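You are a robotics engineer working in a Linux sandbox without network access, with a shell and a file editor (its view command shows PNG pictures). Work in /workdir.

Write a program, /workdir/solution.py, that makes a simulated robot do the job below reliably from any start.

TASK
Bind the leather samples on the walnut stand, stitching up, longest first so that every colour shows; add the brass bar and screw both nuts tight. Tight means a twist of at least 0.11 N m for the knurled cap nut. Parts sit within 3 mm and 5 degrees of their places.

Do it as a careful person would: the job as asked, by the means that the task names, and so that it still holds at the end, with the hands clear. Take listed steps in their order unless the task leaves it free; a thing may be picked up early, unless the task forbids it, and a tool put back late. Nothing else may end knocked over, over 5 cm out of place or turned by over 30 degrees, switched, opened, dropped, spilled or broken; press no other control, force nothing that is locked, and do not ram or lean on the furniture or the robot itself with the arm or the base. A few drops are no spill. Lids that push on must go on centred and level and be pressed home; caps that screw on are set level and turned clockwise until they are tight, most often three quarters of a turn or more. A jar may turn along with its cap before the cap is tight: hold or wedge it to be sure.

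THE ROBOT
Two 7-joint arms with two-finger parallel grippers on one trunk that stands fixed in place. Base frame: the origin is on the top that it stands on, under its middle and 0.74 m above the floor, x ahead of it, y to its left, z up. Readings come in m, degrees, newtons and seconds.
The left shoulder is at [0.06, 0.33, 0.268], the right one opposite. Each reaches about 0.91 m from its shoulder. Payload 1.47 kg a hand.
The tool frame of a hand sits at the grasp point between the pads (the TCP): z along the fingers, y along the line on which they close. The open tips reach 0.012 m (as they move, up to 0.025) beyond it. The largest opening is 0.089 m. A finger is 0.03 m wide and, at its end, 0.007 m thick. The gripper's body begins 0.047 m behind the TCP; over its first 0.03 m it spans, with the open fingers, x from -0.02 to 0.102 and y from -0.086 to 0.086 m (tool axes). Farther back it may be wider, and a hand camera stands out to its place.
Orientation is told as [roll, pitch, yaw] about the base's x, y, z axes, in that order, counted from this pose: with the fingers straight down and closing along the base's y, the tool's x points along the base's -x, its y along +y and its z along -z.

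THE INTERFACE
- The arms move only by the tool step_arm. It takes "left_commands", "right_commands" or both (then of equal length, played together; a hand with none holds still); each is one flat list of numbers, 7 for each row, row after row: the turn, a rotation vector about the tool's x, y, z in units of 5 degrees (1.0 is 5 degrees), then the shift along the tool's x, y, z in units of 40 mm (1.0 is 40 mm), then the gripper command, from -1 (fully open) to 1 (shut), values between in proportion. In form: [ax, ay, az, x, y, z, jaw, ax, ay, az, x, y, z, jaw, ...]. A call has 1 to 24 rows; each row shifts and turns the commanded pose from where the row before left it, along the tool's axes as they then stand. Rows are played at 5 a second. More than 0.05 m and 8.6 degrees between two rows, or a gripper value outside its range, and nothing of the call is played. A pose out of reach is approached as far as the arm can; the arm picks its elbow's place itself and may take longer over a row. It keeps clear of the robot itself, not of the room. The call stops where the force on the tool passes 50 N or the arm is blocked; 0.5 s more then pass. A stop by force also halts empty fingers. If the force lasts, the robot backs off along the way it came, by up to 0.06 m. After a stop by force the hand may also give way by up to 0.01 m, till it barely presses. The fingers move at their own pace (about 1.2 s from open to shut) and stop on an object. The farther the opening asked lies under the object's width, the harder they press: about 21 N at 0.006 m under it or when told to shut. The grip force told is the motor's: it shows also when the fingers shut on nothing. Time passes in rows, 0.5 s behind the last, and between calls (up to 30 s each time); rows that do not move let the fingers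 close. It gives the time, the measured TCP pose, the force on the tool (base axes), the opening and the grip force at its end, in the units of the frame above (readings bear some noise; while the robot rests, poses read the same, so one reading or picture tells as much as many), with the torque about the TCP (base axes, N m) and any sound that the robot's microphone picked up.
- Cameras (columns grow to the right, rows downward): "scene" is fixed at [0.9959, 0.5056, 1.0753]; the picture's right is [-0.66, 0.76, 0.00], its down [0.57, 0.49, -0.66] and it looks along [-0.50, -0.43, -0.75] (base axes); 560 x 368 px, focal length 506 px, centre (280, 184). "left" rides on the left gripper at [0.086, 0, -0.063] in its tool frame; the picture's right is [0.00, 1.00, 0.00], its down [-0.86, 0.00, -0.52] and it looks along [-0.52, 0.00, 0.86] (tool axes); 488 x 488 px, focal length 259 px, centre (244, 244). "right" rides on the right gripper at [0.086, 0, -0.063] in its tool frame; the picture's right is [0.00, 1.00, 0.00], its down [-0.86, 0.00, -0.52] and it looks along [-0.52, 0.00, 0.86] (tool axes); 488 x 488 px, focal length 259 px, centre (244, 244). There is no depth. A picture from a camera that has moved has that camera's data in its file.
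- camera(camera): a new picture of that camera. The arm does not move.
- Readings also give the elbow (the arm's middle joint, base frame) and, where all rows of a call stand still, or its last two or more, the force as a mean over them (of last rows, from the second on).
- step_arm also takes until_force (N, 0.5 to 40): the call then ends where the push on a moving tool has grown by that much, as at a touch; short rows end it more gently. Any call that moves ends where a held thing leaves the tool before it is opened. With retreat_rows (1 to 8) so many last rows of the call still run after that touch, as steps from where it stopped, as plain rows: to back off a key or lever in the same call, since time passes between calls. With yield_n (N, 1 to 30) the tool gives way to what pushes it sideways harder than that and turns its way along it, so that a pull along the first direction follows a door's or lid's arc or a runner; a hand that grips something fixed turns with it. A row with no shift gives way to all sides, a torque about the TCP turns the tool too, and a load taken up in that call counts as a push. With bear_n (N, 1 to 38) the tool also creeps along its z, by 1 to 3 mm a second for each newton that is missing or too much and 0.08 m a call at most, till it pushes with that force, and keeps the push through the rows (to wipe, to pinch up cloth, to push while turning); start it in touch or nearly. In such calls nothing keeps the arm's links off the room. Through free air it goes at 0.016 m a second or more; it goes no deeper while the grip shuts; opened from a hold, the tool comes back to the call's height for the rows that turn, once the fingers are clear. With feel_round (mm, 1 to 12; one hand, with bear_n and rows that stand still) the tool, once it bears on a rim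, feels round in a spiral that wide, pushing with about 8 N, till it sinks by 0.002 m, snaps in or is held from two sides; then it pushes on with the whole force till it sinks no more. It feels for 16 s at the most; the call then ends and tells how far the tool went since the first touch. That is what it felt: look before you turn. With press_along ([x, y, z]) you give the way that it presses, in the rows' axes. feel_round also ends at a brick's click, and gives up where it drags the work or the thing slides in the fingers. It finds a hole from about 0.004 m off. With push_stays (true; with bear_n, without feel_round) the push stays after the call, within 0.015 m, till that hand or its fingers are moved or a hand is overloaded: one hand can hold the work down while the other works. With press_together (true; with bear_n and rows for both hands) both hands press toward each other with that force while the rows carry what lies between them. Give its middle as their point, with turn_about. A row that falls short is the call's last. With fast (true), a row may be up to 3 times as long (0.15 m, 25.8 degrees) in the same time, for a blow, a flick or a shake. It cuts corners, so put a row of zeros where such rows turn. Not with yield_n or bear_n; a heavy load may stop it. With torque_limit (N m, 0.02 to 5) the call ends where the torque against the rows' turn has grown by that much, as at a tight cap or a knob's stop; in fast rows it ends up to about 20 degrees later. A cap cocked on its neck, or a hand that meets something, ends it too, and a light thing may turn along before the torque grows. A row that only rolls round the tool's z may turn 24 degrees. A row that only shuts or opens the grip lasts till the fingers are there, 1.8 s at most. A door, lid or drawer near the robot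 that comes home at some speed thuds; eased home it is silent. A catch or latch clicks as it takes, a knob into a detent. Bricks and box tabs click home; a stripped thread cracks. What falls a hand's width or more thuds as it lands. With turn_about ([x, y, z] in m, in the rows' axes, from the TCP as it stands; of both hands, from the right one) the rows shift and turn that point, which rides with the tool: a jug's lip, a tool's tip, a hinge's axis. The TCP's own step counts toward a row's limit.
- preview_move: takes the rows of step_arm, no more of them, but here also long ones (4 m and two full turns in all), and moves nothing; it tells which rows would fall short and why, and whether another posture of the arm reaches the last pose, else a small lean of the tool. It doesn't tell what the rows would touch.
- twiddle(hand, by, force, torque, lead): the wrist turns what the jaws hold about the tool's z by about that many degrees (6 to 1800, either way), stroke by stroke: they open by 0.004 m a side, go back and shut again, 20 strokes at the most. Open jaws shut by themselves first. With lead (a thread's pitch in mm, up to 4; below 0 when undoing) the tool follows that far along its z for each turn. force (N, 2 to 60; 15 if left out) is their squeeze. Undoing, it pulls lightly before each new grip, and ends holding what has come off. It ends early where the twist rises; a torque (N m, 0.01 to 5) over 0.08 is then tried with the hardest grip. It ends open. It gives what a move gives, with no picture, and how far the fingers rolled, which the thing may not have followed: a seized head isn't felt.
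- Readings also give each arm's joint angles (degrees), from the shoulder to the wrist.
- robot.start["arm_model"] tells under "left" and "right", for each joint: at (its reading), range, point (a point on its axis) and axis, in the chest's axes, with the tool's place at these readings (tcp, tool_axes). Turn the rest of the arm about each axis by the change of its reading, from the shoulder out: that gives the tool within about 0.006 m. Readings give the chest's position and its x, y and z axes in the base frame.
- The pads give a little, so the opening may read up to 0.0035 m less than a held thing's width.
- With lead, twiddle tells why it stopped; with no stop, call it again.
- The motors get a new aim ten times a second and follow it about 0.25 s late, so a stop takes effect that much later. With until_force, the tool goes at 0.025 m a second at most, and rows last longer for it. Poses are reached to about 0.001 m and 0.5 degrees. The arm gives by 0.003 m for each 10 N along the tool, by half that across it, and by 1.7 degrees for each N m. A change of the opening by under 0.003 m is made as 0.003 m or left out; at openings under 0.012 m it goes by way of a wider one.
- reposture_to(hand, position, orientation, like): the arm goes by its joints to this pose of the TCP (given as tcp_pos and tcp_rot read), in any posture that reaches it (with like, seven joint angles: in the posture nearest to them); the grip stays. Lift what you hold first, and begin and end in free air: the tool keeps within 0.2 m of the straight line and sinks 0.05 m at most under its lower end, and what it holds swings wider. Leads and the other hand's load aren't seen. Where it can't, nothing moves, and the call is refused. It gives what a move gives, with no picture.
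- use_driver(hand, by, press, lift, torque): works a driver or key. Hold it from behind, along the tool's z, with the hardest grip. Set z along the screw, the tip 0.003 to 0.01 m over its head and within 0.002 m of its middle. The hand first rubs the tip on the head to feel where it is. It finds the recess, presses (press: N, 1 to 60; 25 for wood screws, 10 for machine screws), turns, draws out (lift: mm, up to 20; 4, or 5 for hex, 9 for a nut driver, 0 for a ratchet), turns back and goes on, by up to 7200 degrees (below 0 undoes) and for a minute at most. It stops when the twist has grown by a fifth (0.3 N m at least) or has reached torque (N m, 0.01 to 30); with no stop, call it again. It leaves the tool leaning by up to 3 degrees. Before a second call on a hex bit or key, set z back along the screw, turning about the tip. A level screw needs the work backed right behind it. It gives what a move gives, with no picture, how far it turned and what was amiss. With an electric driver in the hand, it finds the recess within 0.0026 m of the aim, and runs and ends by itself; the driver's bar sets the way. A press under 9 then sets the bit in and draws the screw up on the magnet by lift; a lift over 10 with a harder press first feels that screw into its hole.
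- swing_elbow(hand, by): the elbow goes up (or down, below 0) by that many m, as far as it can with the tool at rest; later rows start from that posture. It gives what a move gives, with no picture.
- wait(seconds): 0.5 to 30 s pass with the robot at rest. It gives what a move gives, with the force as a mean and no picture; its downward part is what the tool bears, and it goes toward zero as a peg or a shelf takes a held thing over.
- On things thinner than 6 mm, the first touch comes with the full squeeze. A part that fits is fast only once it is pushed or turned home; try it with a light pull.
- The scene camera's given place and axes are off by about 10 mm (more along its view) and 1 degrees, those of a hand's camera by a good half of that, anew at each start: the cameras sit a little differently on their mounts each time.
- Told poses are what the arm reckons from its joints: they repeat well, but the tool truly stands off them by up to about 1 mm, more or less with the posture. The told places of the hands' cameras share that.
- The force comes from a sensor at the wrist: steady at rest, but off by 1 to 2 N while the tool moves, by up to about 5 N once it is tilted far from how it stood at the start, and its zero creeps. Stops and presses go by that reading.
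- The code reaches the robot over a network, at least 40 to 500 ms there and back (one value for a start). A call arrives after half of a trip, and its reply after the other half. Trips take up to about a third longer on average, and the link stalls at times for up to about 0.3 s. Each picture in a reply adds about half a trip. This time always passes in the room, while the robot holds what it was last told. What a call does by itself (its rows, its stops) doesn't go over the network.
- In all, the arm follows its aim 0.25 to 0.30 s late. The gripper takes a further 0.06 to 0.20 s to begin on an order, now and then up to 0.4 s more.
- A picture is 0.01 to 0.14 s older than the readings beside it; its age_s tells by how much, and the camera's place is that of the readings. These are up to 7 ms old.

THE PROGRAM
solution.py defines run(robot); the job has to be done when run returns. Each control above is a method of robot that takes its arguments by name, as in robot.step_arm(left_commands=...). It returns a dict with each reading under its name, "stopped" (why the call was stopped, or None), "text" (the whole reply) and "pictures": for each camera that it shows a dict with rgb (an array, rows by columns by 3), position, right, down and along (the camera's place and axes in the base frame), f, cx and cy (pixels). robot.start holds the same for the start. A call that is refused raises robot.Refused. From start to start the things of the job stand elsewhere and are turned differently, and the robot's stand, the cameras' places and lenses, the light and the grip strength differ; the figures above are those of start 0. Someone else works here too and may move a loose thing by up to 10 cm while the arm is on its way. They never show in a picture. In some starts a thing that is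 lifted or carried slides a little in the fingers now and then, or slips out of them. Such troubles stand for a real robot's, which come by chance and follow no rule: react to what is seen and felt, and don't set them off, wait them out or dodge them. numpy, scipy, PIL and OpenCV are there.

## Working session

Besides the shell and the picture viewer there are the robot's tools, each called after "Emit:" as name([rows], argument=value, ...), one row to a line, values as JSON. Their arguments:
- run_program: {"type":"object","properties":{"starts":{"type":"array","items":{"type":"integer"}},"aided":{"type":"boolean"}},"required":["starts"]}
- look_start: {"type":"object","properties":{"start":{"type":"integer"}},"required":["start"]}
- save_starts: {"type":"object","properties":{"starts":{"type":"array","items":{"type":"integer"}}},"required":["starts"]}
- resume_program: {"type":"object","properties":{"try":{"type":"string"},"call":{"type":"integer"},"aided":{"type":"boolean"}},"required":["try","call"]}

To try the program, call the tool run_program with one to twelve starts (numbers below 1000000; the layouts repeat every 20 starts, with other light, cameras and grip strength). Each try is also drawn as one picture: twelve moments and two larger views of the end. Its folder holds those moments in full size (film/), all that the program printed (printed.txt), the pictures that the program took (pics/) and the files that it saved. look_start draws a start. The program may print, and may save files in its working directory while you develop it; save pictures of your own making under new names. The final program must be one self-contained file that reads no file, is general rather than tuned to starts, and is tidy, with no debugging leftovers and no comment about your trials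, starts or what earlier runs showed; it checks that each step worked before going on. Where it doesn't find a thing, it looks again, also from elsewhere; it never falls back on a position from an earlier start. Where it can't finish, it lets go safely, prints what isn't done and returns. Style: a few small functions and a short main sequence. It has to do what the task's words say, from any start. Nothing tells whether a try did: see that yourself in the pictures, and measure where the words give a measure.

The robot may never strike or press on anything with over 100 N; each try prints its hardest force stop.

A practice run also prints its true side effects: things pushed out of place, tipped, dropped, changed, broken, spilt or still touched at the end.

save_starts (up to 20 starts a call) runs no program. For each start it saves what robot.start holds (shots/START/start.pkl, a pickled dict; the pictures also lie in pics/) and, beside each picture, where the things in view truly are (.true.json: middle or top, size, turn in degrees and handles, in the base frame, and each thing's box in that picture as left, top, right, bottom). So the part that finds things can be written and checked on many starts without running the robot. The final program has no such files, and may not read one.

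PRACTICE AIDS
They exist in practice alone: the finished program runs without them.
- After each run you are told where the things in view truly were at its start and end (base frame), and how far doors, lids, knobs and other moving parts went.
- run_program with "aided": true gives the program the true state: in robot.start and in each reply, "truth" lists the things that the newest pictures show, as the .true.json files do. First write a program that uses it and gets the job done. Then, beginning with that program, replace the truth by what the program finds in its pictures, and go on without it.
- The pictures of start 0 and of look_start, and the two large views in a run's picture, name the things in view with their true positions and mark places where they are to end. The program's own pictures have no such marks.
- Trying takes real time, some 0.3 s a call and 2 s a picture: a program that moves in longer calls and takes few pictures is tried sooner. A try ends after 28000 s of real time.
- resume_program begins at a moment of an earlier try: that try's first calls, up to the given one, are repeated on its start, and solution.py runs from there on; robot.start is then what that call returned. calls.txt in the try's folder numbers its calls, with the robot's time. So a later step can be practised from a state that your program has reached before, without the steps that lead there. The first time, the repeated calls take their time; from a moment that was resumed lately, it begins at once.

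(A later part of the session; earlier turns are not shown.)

```bash
cd /workdir; cat src/i_job.py
```

```text
# ---------------------------------------------------------------- picking up and putting down

def inspect_spots(bench, part):
    """Takes a close look at each brass-coloured spot, the likeliest first, until one turns out to be the part."""
    for spot in sorted(bench.spots, key=lambda spot: (spot.frame[2, 3] > 0.035, abs(2 * spot.half.max() - part.size) // 0.015)):
        found = part.sightings(bench.look_round(spot.frame[:3, 3], part.size), spot.frame[:3, 3])
        part.frame, _ = best(sighting for sighting in found if bench.sunk(part, sighting[0]) < 0.007)
        if part.frame is not None:
            return bench.spots.remove(spot)


def locate(bench, part):
    """Makes sure of where the part lies; a sample that is missing is looked for all round where it was last."""
    if part.frame is None and isinstance(part, Sample):
        bench.find_samples(bench.look_round(part.near, 0.14, count=4), [part])
    elif part.frame is None:
        inspect_spots(bench, part)
    if part.frame is None:
        raise Trouble(f"{part.name} is not to be seen")
    depth = bench.sunk(part, part.frame)
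    if -0.004 < depth < 0.007 and tilt(part.frame) % 179 < 2:
        part.frame = shift(z=depth + 0.0005 * isinstance(part, Nut)) @ part.frame


def backed(tool):
    """The pose from which the fingers go down round a part."""
    return shift(*0.03 * unit((0, 0, 1) - tool[2, 1] * tool[:3, 1])) @ tool


def lift_needed(bench, part, hold):
    """How much higher the hand has to stay to close on the part without touching anything else."""
    tool, core = part.frame @ hold.pose, part.box(-0.6 * part.body.half * abs(hold.pose[:3, 1]))
    gape = part.gape(hold.width)
    hand = [box for opening in {gape, max(gape - 0.03, hold.width), hold.width} for box in hand_boxes(tool, opening)]
    return max(0, headroom(hand, bench.things(part) + OUT_OF_BOUNDS + [core], 0.0008))


def grasps(bench, part, holds):
    """Those of the holds that the part's neighbours allow, with their full cost."""
    for hold in holds:
        tool = part.frame @ hold.pose
        if tilt(tool @ DOWN) < 62 and abs(tool[2, 1]) < 0.6:
            lift = lift_needed(bench, part, hold)
            pad = Box(tool, (-0.0135, 0.0135), (0, 0), (0, finger_reach(hold.width)))
            if headroom([pad], [part.box(-part.rounding)]) > lift + 0.0013:
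                astray = headroom(hand_boxes(tool, hold.width), MARGINS) > 0
                yield hold._replace(cost=hold.cost + 300 * lift + tilt(tool @ DOWN) / 45 + 2 * astray)


def plans_to_bind(bench, part):
    """Grasps from which the part can go straight to its place; a nut is first squeezed crosswise to centre it."""
    found = [[hold] for hold in grasps(bench, part, [hold for hold in part.holds() if hold.pitch == 0 and part.suits(hold)])]
    if isinstance(part, Nut):
        found = [[first, hold] for (first,), (hold,) in itertools.product(found, found) if abs(first.pose[:3, 1] @ hold.pose[:3, 1]) < 0.1]
    return [(holds[-1].cost, [part.frame @ hold.pose for hold in holds] + [part.seat(bench.stand, holds[-1].pose)], holds) for holds in found]


def plans_to_shift(bench, part):
    """Grasps from which the part can be put down elsewhere, the more nearly upright the better."""
    return [(hold.cost + max(0, hold.pitch - 60, -15 - hold.pitch) / 10, [part.frame @ hold.pose], [hold])
            for hold in grasps(bench, part, part.holds())]


def squeeze(bench, part, hold):
    """Goes down round the part and closes the fingers on it."""
    arm, tool = bench.arm, shift(z=min(lift_needed(bench, part, hold), 0.015)) @ part.frame @ hold.pose
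    if arm.move(backed(tool)):
        arm.lower(tool, force=6, step=0.01)
    if distance(arm.tool, tool) > 0.003:
        raise Trouble(f"something is in the way of the fingers at {part.name}")
    if not arm.clasp(hold.width):
        raise Trouble(f"the fingers did not close on {part.name}")
    off_middle = (inv(arm.tool) @ part.box().frame)[1, 3]
    part.frame = shift(*-off_middle * arm.tool[:3, 1]) @ part.frame


def pick_up(bench, part, holds):
    """Takes the part, unless a last look shows that it lies otherwise than was thought."""
    arm, thought = bench.arm, part.frame
    bench.travel(backed(part.frame @ holds[0].pose), part.gape(holds[0].width))
    if not part.follow(arm.look().behind(bench.stack())):
        part.frame = None
        raise Trouble(f"{part.name} is not where it was")
    if distance(part.frame, thought) > 0.006 or np.linalg.norm(turn_between(part.frame, thought)) > 5:
        return False
    part.misses += 1
    for hold, following in zip(holds, holds[1:]):
        squeeze(bench, part, hold)
        arm.release()
        arm.back_off()
        bench.travel(backed(part.frame @ following.pose), part.gape(following.width))
    squeeze(bench, part, holds[-1])
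    arm.load, arm.held, part.frame, part.misses = part, inv(arm.tool) @ part.frame, None, 0
    arm.back_off()
    return True


def crowding(bench, part, frame):
    """How closely things stand round the part at this frame, from 0 (nothing near) to 3 (no room)."""
    return sum(headroom([part.body.moved(frame, room * SIDEWAYS)], bench.things(part)) > 0.001 for room in (0.003, 0.015, 0.03))


def rests(bench, part):
    """The upright poses in which the part can lie on a free pedestal or, if it is of brass, on a board."""
    if isinstance(part, Sample):
        places = [box.frame @ shift(*box.half * (along, 0, 1)) @ turn(z=yaw)
                  for box in bench.pedestals for along in (-0.3, 0.3) for yaw in (0, 180)]
    else:
        places = [board @ shift(x, y, BOARD_THICK) @ turn(z=yaw) for board in bench.boards
                  for x in (0.02, 0.06, 0.1) for y in (-0.04, 0.04, 0.07) for yaw in range(0, 360, 30)]
    for place in places:
        frame = place @ shift(z=part.body.half[2]) @ inv(part.body.frame)
        if (crowded := crowding(bench, part, frame)) < 3:
            yield crowded + 5 * distance(place, MID_TABLE), frame


def put_down(bench):
    """Lays what the hand holds on a free place, tipped no more than the hold demands."""
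    arm, part, plans = bench.arm, bench.arm.load, []
    for (cost, rest), tip in itertools.product(rests(bench, part), range(-165, 181, 15)):
        frame = rest @ turn(*tip * arm.held[1, :3])
        if tilt(frame @ inv(arm.held) @ DOWN) < 62:
            upright, tipped = part.body.moved(rest).corners(), part.body.moved(frame).corners()
            foot = tipped[:, 2] < tipped[:, 2].min() + 0.001
            frame = shift(*(upright - tipped)[foot].mean(0)[:2], upright[:, 2].min() - tipped[:, 2].min()) @ frame
            tool = frame @ inv(arm.held)
            if bench.is_free(tool, arm.span, -0.001):
                plans.append((cost + abs(tip) / 10 + tilt(tool @ DOWN) / 60, [tool], rest))
    plan = bench.choose(plans, arm.span)
    if not plan:
        raise Trouble(f"there is no place to put {part.name} down")
    bench.travel(shift(z=0.012) @ plan[1][0])
    arm.lower(shift(z=-0.006) @ plan[1][0])
    arm.release()
    if isinstance(part, Sample):
        part.frame = plan[2]
    else:
        bench.spots.insert(0, part.body.moved(plan[2], 0.005 * SIDEWAYS))


def awkwardness(bench, part, middle):
    """How hard the part would be to pick up if its middle came to lie over this point."""
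    part = copy.copy(part)
    frame = shift(*middle[:2, 3]) @ turn(z=heading(middle)) @ inv(part.body.frame)
    part.frame = shift(z=headroom([part.body.moved(frame, (0.006 - part.body.half) * SIDEWAYS)], bench.things())) @ frame
    if headroom([part.box(-0.004 * SIDEWAYS)], bench.things()) > 0.002:
        return 5
    graspable = any(grasps(bench, part, (hold for hold in part.holds() if hold.pitch == 0)))
    walled = headroom([part.box(0.02 * SIDEWAYS)], bench.things()) > 0.01
    remote = 2 * distance(middle, MID_TABLE) + 15 * max(0, 0.2 - np.linalg.norm(from_foot(middle)))
    return 2 * (not graspable) + walled + remote + crowding(bench, part, part.frame) / 3


def slides(bench, part, middle, bearing, tools, climb):
    """For each of the tools that can slide the part this way, on the level or up its slope: the best way's cost and poses."""
    def depth(way):
        return headroom([part.body.moved(way @ middle @ inv(part.body.frame), -0.003 * SIDEWAYS)], obstacles)

    obstacles, along = bench.things() + OUT_OF_BOUNDS + MARGINS, turn(z=bearing)[:2, 0]
    free, wedged, found = range(len(tools)), max(0, depth(HERE)), {}
    for reach in np.arange(0, 0.25, 0.01):
        way = shift(*reach * along, np.clip(-reach * along @ middle[:2, 2] / (middle[2, 2] + 1e-9), 0, climb))
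        free = [k for k in free if bench.is_free(way @ tools[k], 0, 0)]
        if not free or depth(way) > wedged + 0.002 or reach and ((way @ middle)[:2, 3] > SAFE_FROM_EDGE).any():
            break
        if reach:
            end = awkwardness(bench, part, way @ middle) + 4 * abs(reach - 0.02), reach
            found.update({k: min(end, found.get(k, end)) for k in free})
    return [(cost + tilt(tools[k] @ DOWN) / 80, [tools[k], shift(*reach * along) @ tools[k]]) for k, (cost, reach) in found.items()]


def drag(bench, part):
    """Slides a part that the fingers cannot get round to where they can, bearing on it or pushing it, and looks for it anew."""
    middle, plans, part.frame, part.misses = part.box().frame, [], None, 0
    for bearing in heading(middle) + np.arange(0, 360, 15):
        plans += [(cost, poses, True) for cost, poses in slides(bench, part, middle, bearing, part.presses(middle), 0.01)]
        plans += [(cost + 0.8, poses, False) for cost, poses in slides(bench, part, middle, bearing, part.pushes(middle, bearing), 0)]
    plan = bench.choose(plans, 0.001)
    if not plan:
        raise Trouble(f"{part.name} is out of reach")
    arm, (_, (start, end), pressing) = bench.arm, plan
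    bench.travel(shift(z=0.025) @ start, 0.001)
    arm.lower(shift(z=-0.005 * pressing) @ start, step=0.005)
    options = {"bear_n": 4, "press_along": (-start[2, :3]).tolist()} if pressing else {"until_force": 6}
    arm.move(shift(*(end - start)[:3, 3]) @ arm.aim, step=0.005, **options)
    part.near = middle[:3, 3] + (end - start)[:3, 3]
    arm.back_off()
    bench.park()
    bench.survey()


def fetch(bench, part):
    """Picks the part up; if it lies badly, it is first laid out better."""
    for _ in range(6):
        locate(bench, part)
        opening = part.gape(max(part.widths.values()))
        direct = bench.choose(plans_to_bind(bench, part), opening)
        plan = direct or bench.choose(plans_to_shift(bench, part), opening)
        if not plan or part.misses > 1:
            drag(bench, part)
        elif pick_up(bench, part, plan[2]):
            if direct:
                return
            put_down(bench)
    raise Trouble(f"{part.name} does not come to lie well")


# ---------------------------------------------------------------- binding

NUDGES = 0.001 * np.array([(0, 0), (0, 0), (1, 0), (-1, 0), (0.5, 1), (-0.5, -1), (-0.5, 1), (0.5, -1)])
NUT_GRIP = shift(z=0.0045 + finger_reach(Nut.size)) @ DOWN


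def hover(bench):
    """Holds the load just before the posts and measures the stand, and a plate in the fingers, in one picture."""
    arm, part = bench.arm, bench.arm.load
    seat = part.seat(bench.stand, inv(arm.held))
    bench.travel(shift(*-0.03 * seat[:2, 0], POST_TOP + 0.018 - part.place[2, 3]) @ seat)
    view = arm.look()
    if isinstance(part, Plate):
        arm.held = inv(view.tool) @ part.in_fingers(view, view.tool @ arm.held)
    bench.refit_stand(view)
    return part.seat(bench.stand, inv(arm.held))


def thread(bench, plate):
    """Lowers the held plate over the posts and lets go once it is down."""
    arm, over_posts = bench.arm, POST_TOP + plate.thick - plate.place[2, 3]
    for nudge in NUDGES:
        seat = shift(*nudge) @ hover(bench)
        arm.settle(shift(z=over_posts + 0.002) @ seat)
        if arm.lower(shift(z=over_posts - 0.006) @ seat) and arm.lower(shift(z=0.006) @ seat, force=6, step=0.01):
            arm.lower(shift(z=-0.003) @ seat)
        elif plate is bench.bar:
            arm.feel_round(3)
        arm.check_load()
        if (arm.tool - seat)[2, 3] < 0.008:
            return arm.release()
    raise Trouble(f"{plate.name} does not go over the posts")


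def shows_in_place(bench, plate):
    """Looks at the stand, a second time if need be, to see whether the plate lies on top of the stack."""
    for height in (0.115, 0.135):
        tools = [bench.stand @ shift(plate.end) @ turn(z=yaw) @ shift(0.07, 0, height) @ DOWN for yaw in (0, 180)]
        plan = bench.choose([(0, [tool]) for tool in tools], FULLY_OPEN)
        if plan and plate.is_on(bench.stand, bench.look_from(plan[1][0]), bench.posts()):
            return True
    return False


def bind(bench, plate):
    if not (plate.tried and shows_in_place(bench, plate)):
        fetch(bench, plate)
        plate.tried = True
        thread(bench, plate)
        if not shows_in_place(bench, plate):
            raise Trouble(f"{plate.name} does not show on the stack")
    plate.frame = None
    bench.bound.append(plate)


def touch_post(arm, above):
    """Lowers the held nut from this pose until it touches; tells at what height."""
    arm.settle(above)
    arm.lower(shift(z=-0.018) @ above)
    arm.check_load()
    return arm.tool[2, 3]


def start_nut(bench, nut):
    """Feels for the post's top beside the bore, then for the place where the nut sinks over it."""
    arm = bench.arm
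    for nudge in ((0, 0), (0.003, 0), (-0.003, 0), (0, 0.003)):
        seat = shift(*nudge) @ hover(bench)
        post = seat[2, 3] + POST_TOP - nut.place[2, 3]
        top = touch_post(arm, shift(*0.0035 * seat[:2, 1], post + 0.007 - seat[2, 3]) @ seat)
        arm.move(shift(z=0.003) @ arm.aim)
        top = max(top, touch_post(arm, shift(z=top + 0.003 - seat[2, 3]) @ seat))
        if top < post - 0.006:
            raise Trouble("the post is not where it seemed")
        if top - arm.tool[2, 3] < 0.003:
            arm.feel_round(4)
        arm.check_load()
        if 0.003 <= top - arm.tool[2, 3] < 0.007 and np.hypot(*(arm.tool - seat)[:2, 3]) < 0.009:
            nut.turned = 0
            return
        arm.move(shift(z=top + 0.008 - arm.aim[2, 3]) @ arm.aim, step=0.005)
    raise Trouble(f"{nut.name} does not go onto its post")


def finds_on_post(bench, nut):
    """Goes down round the post and tells whether the fingers close on the nut there."""
    plan = bench.choose([(0, [nut.seat(bench.stand, NUT_GRIP)])], nut.size + PLAY)
    if not plan:
        return False
    bench.travel(backed(plan[1][0]), nut.size + PLAY)
    bench.refit_stand(bench.arm.look())
    found = bench.arm.lower(nut.seat(bench.stand, NUT_GRIP), force=6, step=0.01) and bench.arm.clasp(nut.size)
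    bench.arm.release()
    return found


def stroke(arm, nut, goal):
    """Grips the nut and turns it toward the goal; tells whether the twist against that rose far enough."""
    idle, start = arm.twist, arm.tool
    if not arm.clasp(nut.size):
        raise Trouble(f"{nut.name} fell off its post")
    arm.move(goal, torque_limit=FIRM)
    nut.turned += turn_between(start, arm.tool)[2]
    return arm.has_hold() and ("torque" in (arm.stopped or "") or abs(arm.twist - idle) > TIGHT)


def tighten(bench, nut):
    """Runs the nut down stroke by stroke, until it has twice in a row resisted with more than the twist asked for."""
    arm, seat, firm = bench.arm, nut.seat(bench.stand, NUT_GRIP), 0
    middle = pose(seat[:3, :3], arm.tool[:3, 3]) @ turn(z=arm.sense * (arm.winding(seat) - 75))
    for _ in range(45):
        firm = firm + 1 if stroke(arm, nut, middle @ turn(z=STROKE / 2)) else 0
        arm.grip(nut.size + 0.009)
        arm.load = None
        if firm == 2:
            break
        if arm.elbow[0] < WALL + 0.1:
            arm.raise_elbow()
        middle = middle @ shift(z=min(THREAD_PITCH * STROKE / 360, (middle - seat)[2, 3]))
        arm.move(middle @ turn(z=-STROKE / 2))
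    else:
        raise Trouble(f"{nut.name} does not get tight")
    if nut.turned < 900:
        arm.use("twiddle", by=-nut.turned - 360, lead=-1000 * THREAD_PITCH)
        arm.load = nut
        raise Trouble(f"{nut.name} jams high on its post")


def fasten(bench, nut):
    if not (nut.tried and finds_on_post(bench, nut)):
        fetch(bench, nut)
        nut.tried = True
        start_nut(bench, nut)
    tighten(bench, nut)
    bench.bound.append(nut)


# ---------------------------------------------------------------- the job

def let_go(bench):
    """Puts down what the hand still holds and parks the arm."""
    arm = bench.arm
    arm.rest()
    if not (arm.load and arm.has_hold()):
        arm.load = None
        arm.grip(arm.opening + PLAY)
    arm.back_off()
    if arm.load:
        put_down(bench)
    bench.park()


def persist(bench, step, *arguments):
    """Does a step; after trouble it lets go, looks at everything afresh and tries again."""
    for attempt in range(10):
        bench.doubt = min(attempt / 2, 1.5)
        try:
            if attempt:
                let_go(bench)
            if attempt or not bench.boards:
                bench.survey()
            return step(bench, *arguments)
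        except Trouble as trouble:
            reason = trouble
            print(f"Trouble: {reason}.")
    raise reason


def run(robot):
    bench = Bench(robot)
    try:
        for arm in bench.arms[::-1]:
            arm.reposture()
        for part in bench.parts:
            persist(bench, fasten if isinstance(part, Nut) else bind, part)
        print("The samples are bound and both nuts are tight.")
    except Trouble:
        print("Not done:", ", ".join(part.name for part in bench.parts if part not in bench.bound))
    with contextlib.suppress(Trouble):
        let_go(bench)
```

```bash
cd /workdir; cat src/h_bench.py; cat src/g_parts.py
```

```text
# ---------------------------------------------------------------- the bench

TABLE = Box(HERE, (-0.04, 0.52), (-0.29, 0.41), (-0.02, 0))
MID_TABLE, SAFE_FROM_EDGE = shift(0.33), (0.485, 0.385)
BOARD = Box(HERE, (-BOARD_LENGTH / 2, BOARD_LENGTH / 2), (-BOARD_WIDTH / 2, BOARD_WIDTH / 2), (0, BOARD_THICK))
STAND = Box(HERE, (STAND_BACK, STAND_FRONT), (-STAND_HALF, STAND_HALF), (0, STAND_TOP))
NAME_PLATE = Box(HERE, (STAND_FRONT, STAND_FRONT + 0.001), (-0.03, 0.03), (0.004, 0.014))
POSTS = [Box(shift(y=y), (-0.003, 0.003), (-0.003, 0.003), (0, POST_TOP)) for y in (-HOLE_Y, HOLE_Y)]
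ROBOT = [Box(HERE, (-0.1, 0.08), (-0.028, 0.028), (0, 0.115)), Box(HERE, (-0.025, 0.02), (-0.02, 0.02), (0, 1)),
         Box(HERE, (-0.05, 0.05), (-0.05, 0.05), (0, 0.05))] + [
         Box(shift(0.06, y), (-0.05, 0.05), (-0.05, 0.05), (0, 0.33)) for y in (-0.33, 0.33)]
OUT_OF_BOUNDS = ROBOT + [Box(HERE, (-1, 1), (-1, 1), (-1, 0)), Box(HERE, (-1, -0.045), (-1, 1), (0, 0.15)),
                         Box(HERE, (-1, WALL), (-1, 1), (0, 1))]
MARGINS = [Box(HERE, (-1, 1), (-1, -0.31), (0, 0.13)), Box(HERE, (-1, 1), (0.45, 1), (0, 0.06))]
SURVEY = [shift(x, y, 0.19) @ turn(z=10) @ turn(y=pitch) @ DOWN for x, y, pitch in
          ((0.36, 0.04, 25), (0.33, 0.14, 50), (0.36, 0.2, 25), (0.48, 0.2, 25), (0.47, -0.08, 25), (0.34, -0.14, 25), (0.28, -0.13, 28))]


class Bench:
    """The arms, of which one works while the other is parked, and what is known of the things before them."""

    def __init__(self, robot):
        self.arms = [Arm(robot, "left"), Arm(robot, "right")]
        self.arm, self.chance, self.doubt = self.arms[0], np.random.default_rng(0), 0.0
        self.samples = [Sample(number) for number in range(len(SAMPLE_LENGTHS))]
        self.bar = Bar()
        self.parts = self.samples + [self.bar, Nut(-1), Nut(1)]
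        self.stand, self.boards, self.pedestals, self.spots, self.bound = None, [], [], [], []

    def stack(self):
        return [part.body.moved(self.stand @ part.place) for part in self.bound]

    def outline(self, eye):
        """The stand's edges that the stack leaves in sight, and the bar's once it is on."""
        edges, offset = stand_outline(eye), np.r_[Bar.place[:3, 3], 0, 0, 0]
        for part in self.bound:
            edges = edges[~part.body.moved(part.place).hides(eye, edges[:, :3], 0.0008)]
        return np.vstack([edges, bar_outline(eye - offset[:3]) + offset]) if self.bar in self.bound else edges

    def ground(self):
        """What things can lie on."""
        stand = [STAND.moved(self.stand)] if self.stand is not None else []
        return [TABLE] + [BOARD.moved(board) for board in self.boards] + self.pedestals + stand + self.stack()

    def posts(self):
        return [post.moved(self.stand) for post in POSTS if self.stand is not None]

    def things(self, but=None):
        """Everything on the table, with a little room round it."""
        loose = [part.box() for part in self.parts if part.frame is not None and part is not but]
        return [box.moved(HERE, 0.0015 * SIDEWAYS) for box in self.ground() + self.posts() + loose + self.spots]

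    def route(self, arm, start, goal, opening):
        """The path from start to goal, raised as far as it takes to pass over everything."""
        path, things, heights = arm.sweep(start, goal), self.things(), []
        for tool in path:
            boxes = hand_boxes(tool, opening) + ([arm.load.body.moved(tool @ arm.held)] if arm.load else [])
            heights.append(tool[2, 3] + max(0, headroom(boxes, things, 0.02), headroom(boxes, OUT_OF_BOUNDS + MARGINS)))
        heights = np.max([heights, heights[:1] + heights[:-1], heights[1:] + heights[-1:]], 0)
        heights = np.minimum(np.maximum.accumulate(heights), np.maximum.accumulate(heights[::-1])[::-1])
        return [shift(z=min(height - tool[2, 3], 0.7)) @ tool for tool, height in zip(path, heights)]

    def travel(self, goal, opening=None):
        """Takes the working arm up, across and down to the goal; an empty hand gets the opening once it is up."""
        arm = self.arm
        path = self.route(arm, arm.aim, goal, opening or arm.opening)
        if max(tool[2, 3] for tool in path) > 0.5:
            raise Trouble(f"there is no way for the {arm.side} arm")
        self.follow(path[:1], 0.02)
        if opening:
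            arm.open_to(opening)
        self.follow(path, 0.045)
        if distance(arm.aim, goal) > 0.001:
            self.follow([goal], 0.02)

    def follow(self, path, step):
        arm = self.arm
        arm.glide(path, step)
        arm.check_load()
        if arm.stopped or distance(arm.tool, path[-1]) > 0.012:
            raise Trouble(f"the {arm.side} arm did not get through")

    def park(self):
        if lowest(hand_boxes(self.arm.aim, self.arm.opening)) < POST_TOP + 0.1:
            self.travel(self.arm.home, FULLY_OPEN)
        self.arm.reposture()

    def take_up(self, arm):
        if arm is not self.arm:
            self.park()
            self.arm = arm

    def choose(self, plans, opening):
        """The cheapest of the plans (cost, poses, anything) that an arm can follow; that arm goes to work."""
        def effort(plan, arm):
            rolling = abs(arm.winding(plan[1][0]) - arm.winding(arm.aim)) / 720
            return plan[0] + rolling + 0.6 * (arm is not self.arm) + self.doubt * self.chance.random()

        arms = [self.arm] if self.arm.load else self.arms
        for plan, arm in sorted(itertools.product(plans, arms), key=lambda pair: effort(*pair)):
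            legs = list(zip([arm.aim, *plan[1]], plan[1]))
            if arm.comfortable([tool for leg in legs for tool in arm.sweep(*leg)]):
                routes = [self.route(arm, start, goal, opening) + [goal] for start, goal in legs]
                if arm.comfortable(sum(routes, [])):
                    self.take_up(arm)
                    if arm.can_follow([tool for route in routes for tool in route + leeway(route[-1])]):
                        return plan
        return None

    def is_free(self, tool, opening, margin):
        return headroom(hand_boxes(tool, opening), self.things() + OUT_OF_BOUNDS + MARGINS, margin) <= 0

    def look_from(self, tool):
        self.travel(tool, FULLY_OPEN)
        return self.arm.look()

    def look_round(self, point, size, count=2):
        """Close pictures of a place, from different sides."""
        plans, views, blockers = [], [], ROBOT + self.stack()
        for reach, pitch, yaw, aside in itertools.product((0.1, 0.15, 0.24), (0, 20, 40), range(0, 360, 30), (0, -0.5, 0.5)):
            tool = turn(z=yaw) @ turn(y=pitch) @ DOWN
            back = -(tool @ CAMERA)[:3, :3] @ unit(np.array([aside, -0.05, 1]))
            tool = shift(*point + (reach + size / 2) * back - (tool @ CAMERA)[:3, 3]) @ tool
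            if self.is_free(tool, FULLY_OPEN, 0.01):
                hidden = [any(box.hides(point + 0.15 * back, point + (0, 0, 0.005), margin) for box in blockers) for margin in (0, 0.008)]
                slant = abs(np.degrees(np.arccos(back[2])) - 30)
                plans.append((12 * reach + abs(aside) / 2 + slant / 15 + 3 * sum(hidden), [tool], back))
        for _ in range(count):
            plan = self.choose(plans, FULLY_OPEN)
            if plan:
                views.append(self.look_from(plan[1][0]).behind(self.stack()))
                plans = [other for other in plans if other[2] @ plan[2] < 0.82]
        return views

    def refit_stand(self, view):
        carried = [self.arm.load.body.moved(view.tool @ self.arm.held)] if self.arm.load else []
        stand, support = follow_stand([view], self.outline, self.stand, 0.03, carried)
        if support < 0.3:
            raise Trouble("the stand is not where it was")
        self.stand = stand

    def calibrate(self, arm):
        """Measures how the arm's camera sits, and with it the stand."""
        self.take_up(arm)
        views = [self.look_from(self.stand @ shift(x, 0, 0.14) @ turn(z=yaw * arm.sense) @ DOWN)
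                 for x, yaw in ((0.07, 0), (0.03, 0), (0, 40))]
        fit_mount(arm, views, (0.6, 0.6, 0.6), 0.018)
        stand, support = level_mount(arm, views, self.stand, [])
        if support < 0.4:
            raise Trouble("the stand does not show clearly")
        self.stand = stand

    def survey(self):
        """Finds the stand and every loose thing, each time from a little elsewhere."""
        left, aside = self.arms[0], shift(*self.doubt * self.chance.uniform(-0.02, 0.02, 2))
        self.take_up(left)
        views = [self.look_from(aside @ tool) for tool in SURVEY]
        if not self.boards:
            fit_mount(left, views, (0.6, 0.6, 0.6), 0.018)
        self.find_stand(views)
        if not self.boards:
            for arm in self.arms:
                self.calibrate(arm)
        self.find_parts(views)

    def find_stand(self, views):
        stand, support = follow_stand(views, self.outline, self.stand, 0.11) if self.boards else find_stand(views)
        if support < 0.3:
            raise Trouble("the stand is not to be seen")
        self.stand = stand

    def sunk(self, part, frame):
        """How deep the part would lie in the ground or in a loose sample at this frame; below zero, how high above."""
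        loose = [sample.box(-0.014 * SIDEWAYS) for sample in self.samples if sample.frame is not None and sample is not part]
        return headroom([part.body.moved(frame, -0.002 * SIDEWAYS)], [box.moved(HERE, -0.002 * SIDEWAYS) for box in self.ground() + loose])

    def find_samples(self, views, wanted):
        """Looks for these samples where they were, then everywhere; the clearest sighting counts first."""
        views, found = [view.behind(self.stack()) for view in views], []
        for sample in wanted:
            sample.confirm(views)
        for sample in wanted:
            if sample.frame is None:
                sightings = fit_sample(views, sample.length, lambda guess: self.sunk(sample, guess) < 0.025)
                found += [(support - 0.2 * (abs(frame[2, 3] - SAMPLE_REST) > 0.004), frame, sample) for frame, support in sightings]
        for _, frame, sample in sorted(found, key=lambda sighting: -sighting[0]):
            if sample.frame is None and self.sunk(sample, frame) < 0.0035:
                sample.frame, sample.near = frame, frame[:3, 3]

    def find_parts(self, views):
        self.find_samples(views, self.samples[len(self.bound):])
        if not self.boards:
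            self.find_boards(views)
        for part in self.parts[len(self.samples):]:
            part.frame = None
        known = [sample.box((0, 0, 0.005)) for sample in self.samples if sample.frame is not None] + self.stack()
        spots = brass_spots(views, self.ground(), known + self.posts() + [NAME_PLATE.moved(self.stand)])
        self.spots = sorted(spots, key=lambda spot: -spot.frame[0, 3])

    def find_boards(self, views):
        if any(sample.frame is None for sample in self.samples):
            raise Trouble("not all samples are to be seen")
        middles = [shift(*sample.box().frame[:2, 3]) @ turn(z=heading(sample.frame)) for sample in self.samples]
        for side in (1, -1):
            self.boards.append(find_board(views, [middle for middle in middles if side * (middle - self.stand)[1, 3] > 0])[0])
        self.pedestals = [Box(middle, (0.008 - length / 2, length / 2 - 0.008), (-0.012, 0.012), (0, SAMPLE_REST - SAMPLE_THICK))
                          for middle, length in zip(middles, SAMPLE_LENGTHS)]


# ---------------------------------------------------------------- parts

Hold = collections.namedtuple("Hold", "cost pitch pose width")
STANCES = [turn(y=pitch) @ DOWN @ shift(aside, 0, -finger_reach(0)) for pitch, aside in ((0, 0), (0, 0.011), (0, -0.011), (20, 0.013), (40, 0.013))]


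class Part:
    """A thing to be bound: frame is where it lies, if that is known, near where it was last, and place where it belongs on the stand."""
    frame, near, tried, misses = None, None, False, 0

    def box(self, grown=0.0):
        return self.body.moved(self.frame, grown)

    def gape(self, width):
        """How wide the fingers come down round it; near an arm's foot fully, which keeps their tips off that."""
        return FULLY_OPEN if np.linalg.norm(from_foot(self.box().frame)) < 0.11 else width + PLAY

    def holds(self):
        """Each way to take it between the fingers, with the hand's pose on it."""
        for (cost, anchor), (yaw, width), pitch in itertools.product(self.anchors, self.widths.items(), range(-165, 181, 15)):
            for aside in (0, 0.009, -0.009):
                off_corner = abs(aside - 0.009 * (abs(pitch) > 15))
                depth = self.bites[pitch != 0] - finger_reach(width)
                yield Hold(cost + 120 * off_corner, pitch, anchor @ turn(z=yaw) @ turn(y=pitch) @ DOWN @ shift(aside, 0, depth), width)

    def pushes(self, middle, bearing):
        """Poses in which the shut fingers stand squarely behind it, to push it along."""
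        half, along = self.body.half, abs(turn(z=bearing)[:3, 0] @ middle[:3, :3])
        extent = along @ (half - self.rounding) + np.linalg.norm(along * self.rounding)
        behind = shift(*middle[:3, 3]) @ turn(z=bearing) @ shift(-extent - 0.0125, 0, min(abs(middle[2, :3]) @ half / 3, 0.0025))
        return [behind @ turn(z=yaw) @ stance for yaw in (-90, 90) for stance in STANCES if (along * (extent - 0.008) < half).all()]

    def presses(self, middle):
        return []

    def seat(self, stand, hand):
        """Where the hand, posed so on it, has it in its place; turned as far as may be to keep the camera toward the robot."""
        return min((stand @ self.place @ turn(z=spin) @ hand for spin in self.spins), key=lambda tool: abs(heading(tool @ DOWN)))


class Plate(Part):
    bites, rounding = (0.004, 0.005), np.array([0.003, 0.003, 0.0025])

    def presses(self, middle):
        """Poses in which the shut fingers stand on its uppermost face, to draw it along."""
        face = abs(middle[2, :3]).argmax()
        top = middle[:3, 3] + np.sign(middle[2, face]) * self.body.half[face] * middle[:3, face]
        return [shift(*top) @ turn(z=heading(middle) + yaw) @ stance for yaw in range(0, 360, 45) for stance in STANCES]

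    def in_fingers(self, view, frame):
        """Where it hangs in the fingers, as near to where it was gripped as the picture allows."""
        fits = [refit([view], self.outline, frame, slack) for slack in self.slacks]
        frame, support = best((frame, support - 0.1 * rank) for rank, (frame, support) in enumerate(fits))
        if support < 0.3:
            raise Trouble(f"{self.name} has shifted in the fingers")
        return frame

    def is_on(self, stand, view, blockers):
        """Whether its outline shows at its place, with another colour beyond its free end."""
        place = stand @ self.place
        frame, support = refit([view], self.outline, place, (0, 0, 1, 0.001, 0.001, 0.001), blockers)
        return support > 0.3 and distance(frame, place) < 0.004 and contrast([view], place, self.end) > 0.15


class Sample(Plate):
    spins, thick, widths = (0,), SAMPLE_THICK, {0: SAMPLE_WIDTH, 180: SAMPLE_WIDTH}
    slacks = [(1, 5, 1, 0.005, 0.001, 0.003)]

    def __init__(self, number):
        self.length = self.size = SAMPLE_LENGTHS[number]
        self.end = self.length - HOLE_INSET
        self.name, self.outline = f"sample {number + 1}", sample_outline(self.length)
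        self.place = shift(z=STAND_TOP + SAMPLE_THICK * (number + 1))
        self.body = Box(HERE, (-HOLE_INSET, self.end), (-SAMPLE_WIDTH / 2, SAMPLE_WIDTH / 2), (-self.thick, 0))
        middle = min(self.length / 2 - HOLE_INSET, 0.055)
        self.anchors = [(30 * abs(x - middle), shift(x, 0, -0.0025)) for x in {middle, 0.002, self.length - 0.03}]

    def suits(self, hold):
        """Whether the camera sees past the sample to the posts when it is held so."""
        return (hold.pose @ CAMERA)[0, 3] < -0.02

    def confirm(self, views):
        """Forgets where it lay unless it still shows there."""
        if self.frame is not None:
            frame, support = refit(views, self.outline, self.frame, (0, 0, 3, 0.005, 0.005, 0.002))
            self.frame = frame if support > 0.45 else None

    def follow(self, view):
        """Finds it again in a picture from just above, and tells from the seams which way up it is."""
        top = self.frame if tilt(self.frame) < 90 else self.frame @ TURNED_OVER
        top, support = fit_plate([view], self.outline, refit([view], self.outline, top, (1, 1, 3, 0.005, 0.005, 0.005))[0])
        self.frame = top if stitching(view, top, self.length) > STITCHED else top @ TURNED_OVER
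        return support > 0.35


class Bar(Plate):
    name, spins, thick, size, end = "the bar", (0, 180), BAR_THICK, SAMPLE_WIDTH, BAR_WIDTH / 2
    outline, anchors = staticmethod(bar_outline), [(0, shift(z=-0.0025))]
    widths, slacks = {**Sample.widths, 90: BAR_WIDTH, 270: BAR_WIDTH}, [(0.5, 0.7, 0.5, 0.002, 0.0005, 0.0003)] + Sample.slacks
    place = shift(z=STAND_TOP + len(SAMPLE_LENGTHS) * SAMPLE_THICK + BAR_THICK)
    body = Box(HERE, (-BAR_WIDTH / 2, BAR_WIDTH / 2), (-SAMPLE_WIDTH / 2, SAMPLE_WIDTH / 2), (-BAR_THICK, 0))

    def suits(self, hold):
        return hold.width > BAR_WIDTH

    def sightings(self, views, point):
        return [(frame, support) for frame, support in fit_bar(views, point) if support > (0.65 if frame[2, 3] > 0.035 else 0.5)]

    def follow(self, view):
        self.frame, support = refit([view], self.outline, self.frame, (1, 1, 3, 0.003, 0.003, 0.001))
        return support > 0.35


class Nut(Part):
    size, bites, spins, turned = 2 * NUT_RADIUS, (0.005, 0.0065), range(0, 360, 15), 0
    anchors, widths = [(0, shift(z=NUT_HEIGHT / 2))], dict.fromkeys(spins, size)
    rounding = np.array([0.008, 0.008, 0.006])
    body = Box(HERE, (-NUT_RADIUS, NUT_RADIUS), (-NUT_RADIUS, NUT_RADIUS), (0, NUT_HEIGHT))

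    def __init__(self, side):
        self.name, self.place = "the second nut" if side > 0 else "the first nut", Bar.place @ shift(y=side * HOLE_Y)

    def suits(self, hold):
        """Whether it stands upright and on the axis that the wrist turns about when it is held so."""
        return np.hypot(*hold.pose[:2, 3]) < 0.001 and tilt(self.frame) < 1

    def sightings(self, views, point):
        self.views = views
        return [(frame, score) for frame, score in [fit_nut(views, point)] if score > 0.28]

    def follow(self, view):
        middle = self.box().frame[:3, 3]
        self.views = self.views[-2:] + [view]
        fresh, _ = fit_nut(self.views, middle)
        turned = self.frame if tilt(inv(self.frame) @ fresh) < 25 else fresh
        self.frame, score = fit_nut([view], middle, pose(turned[:3, :3])[None])
        return score > 0.26
```

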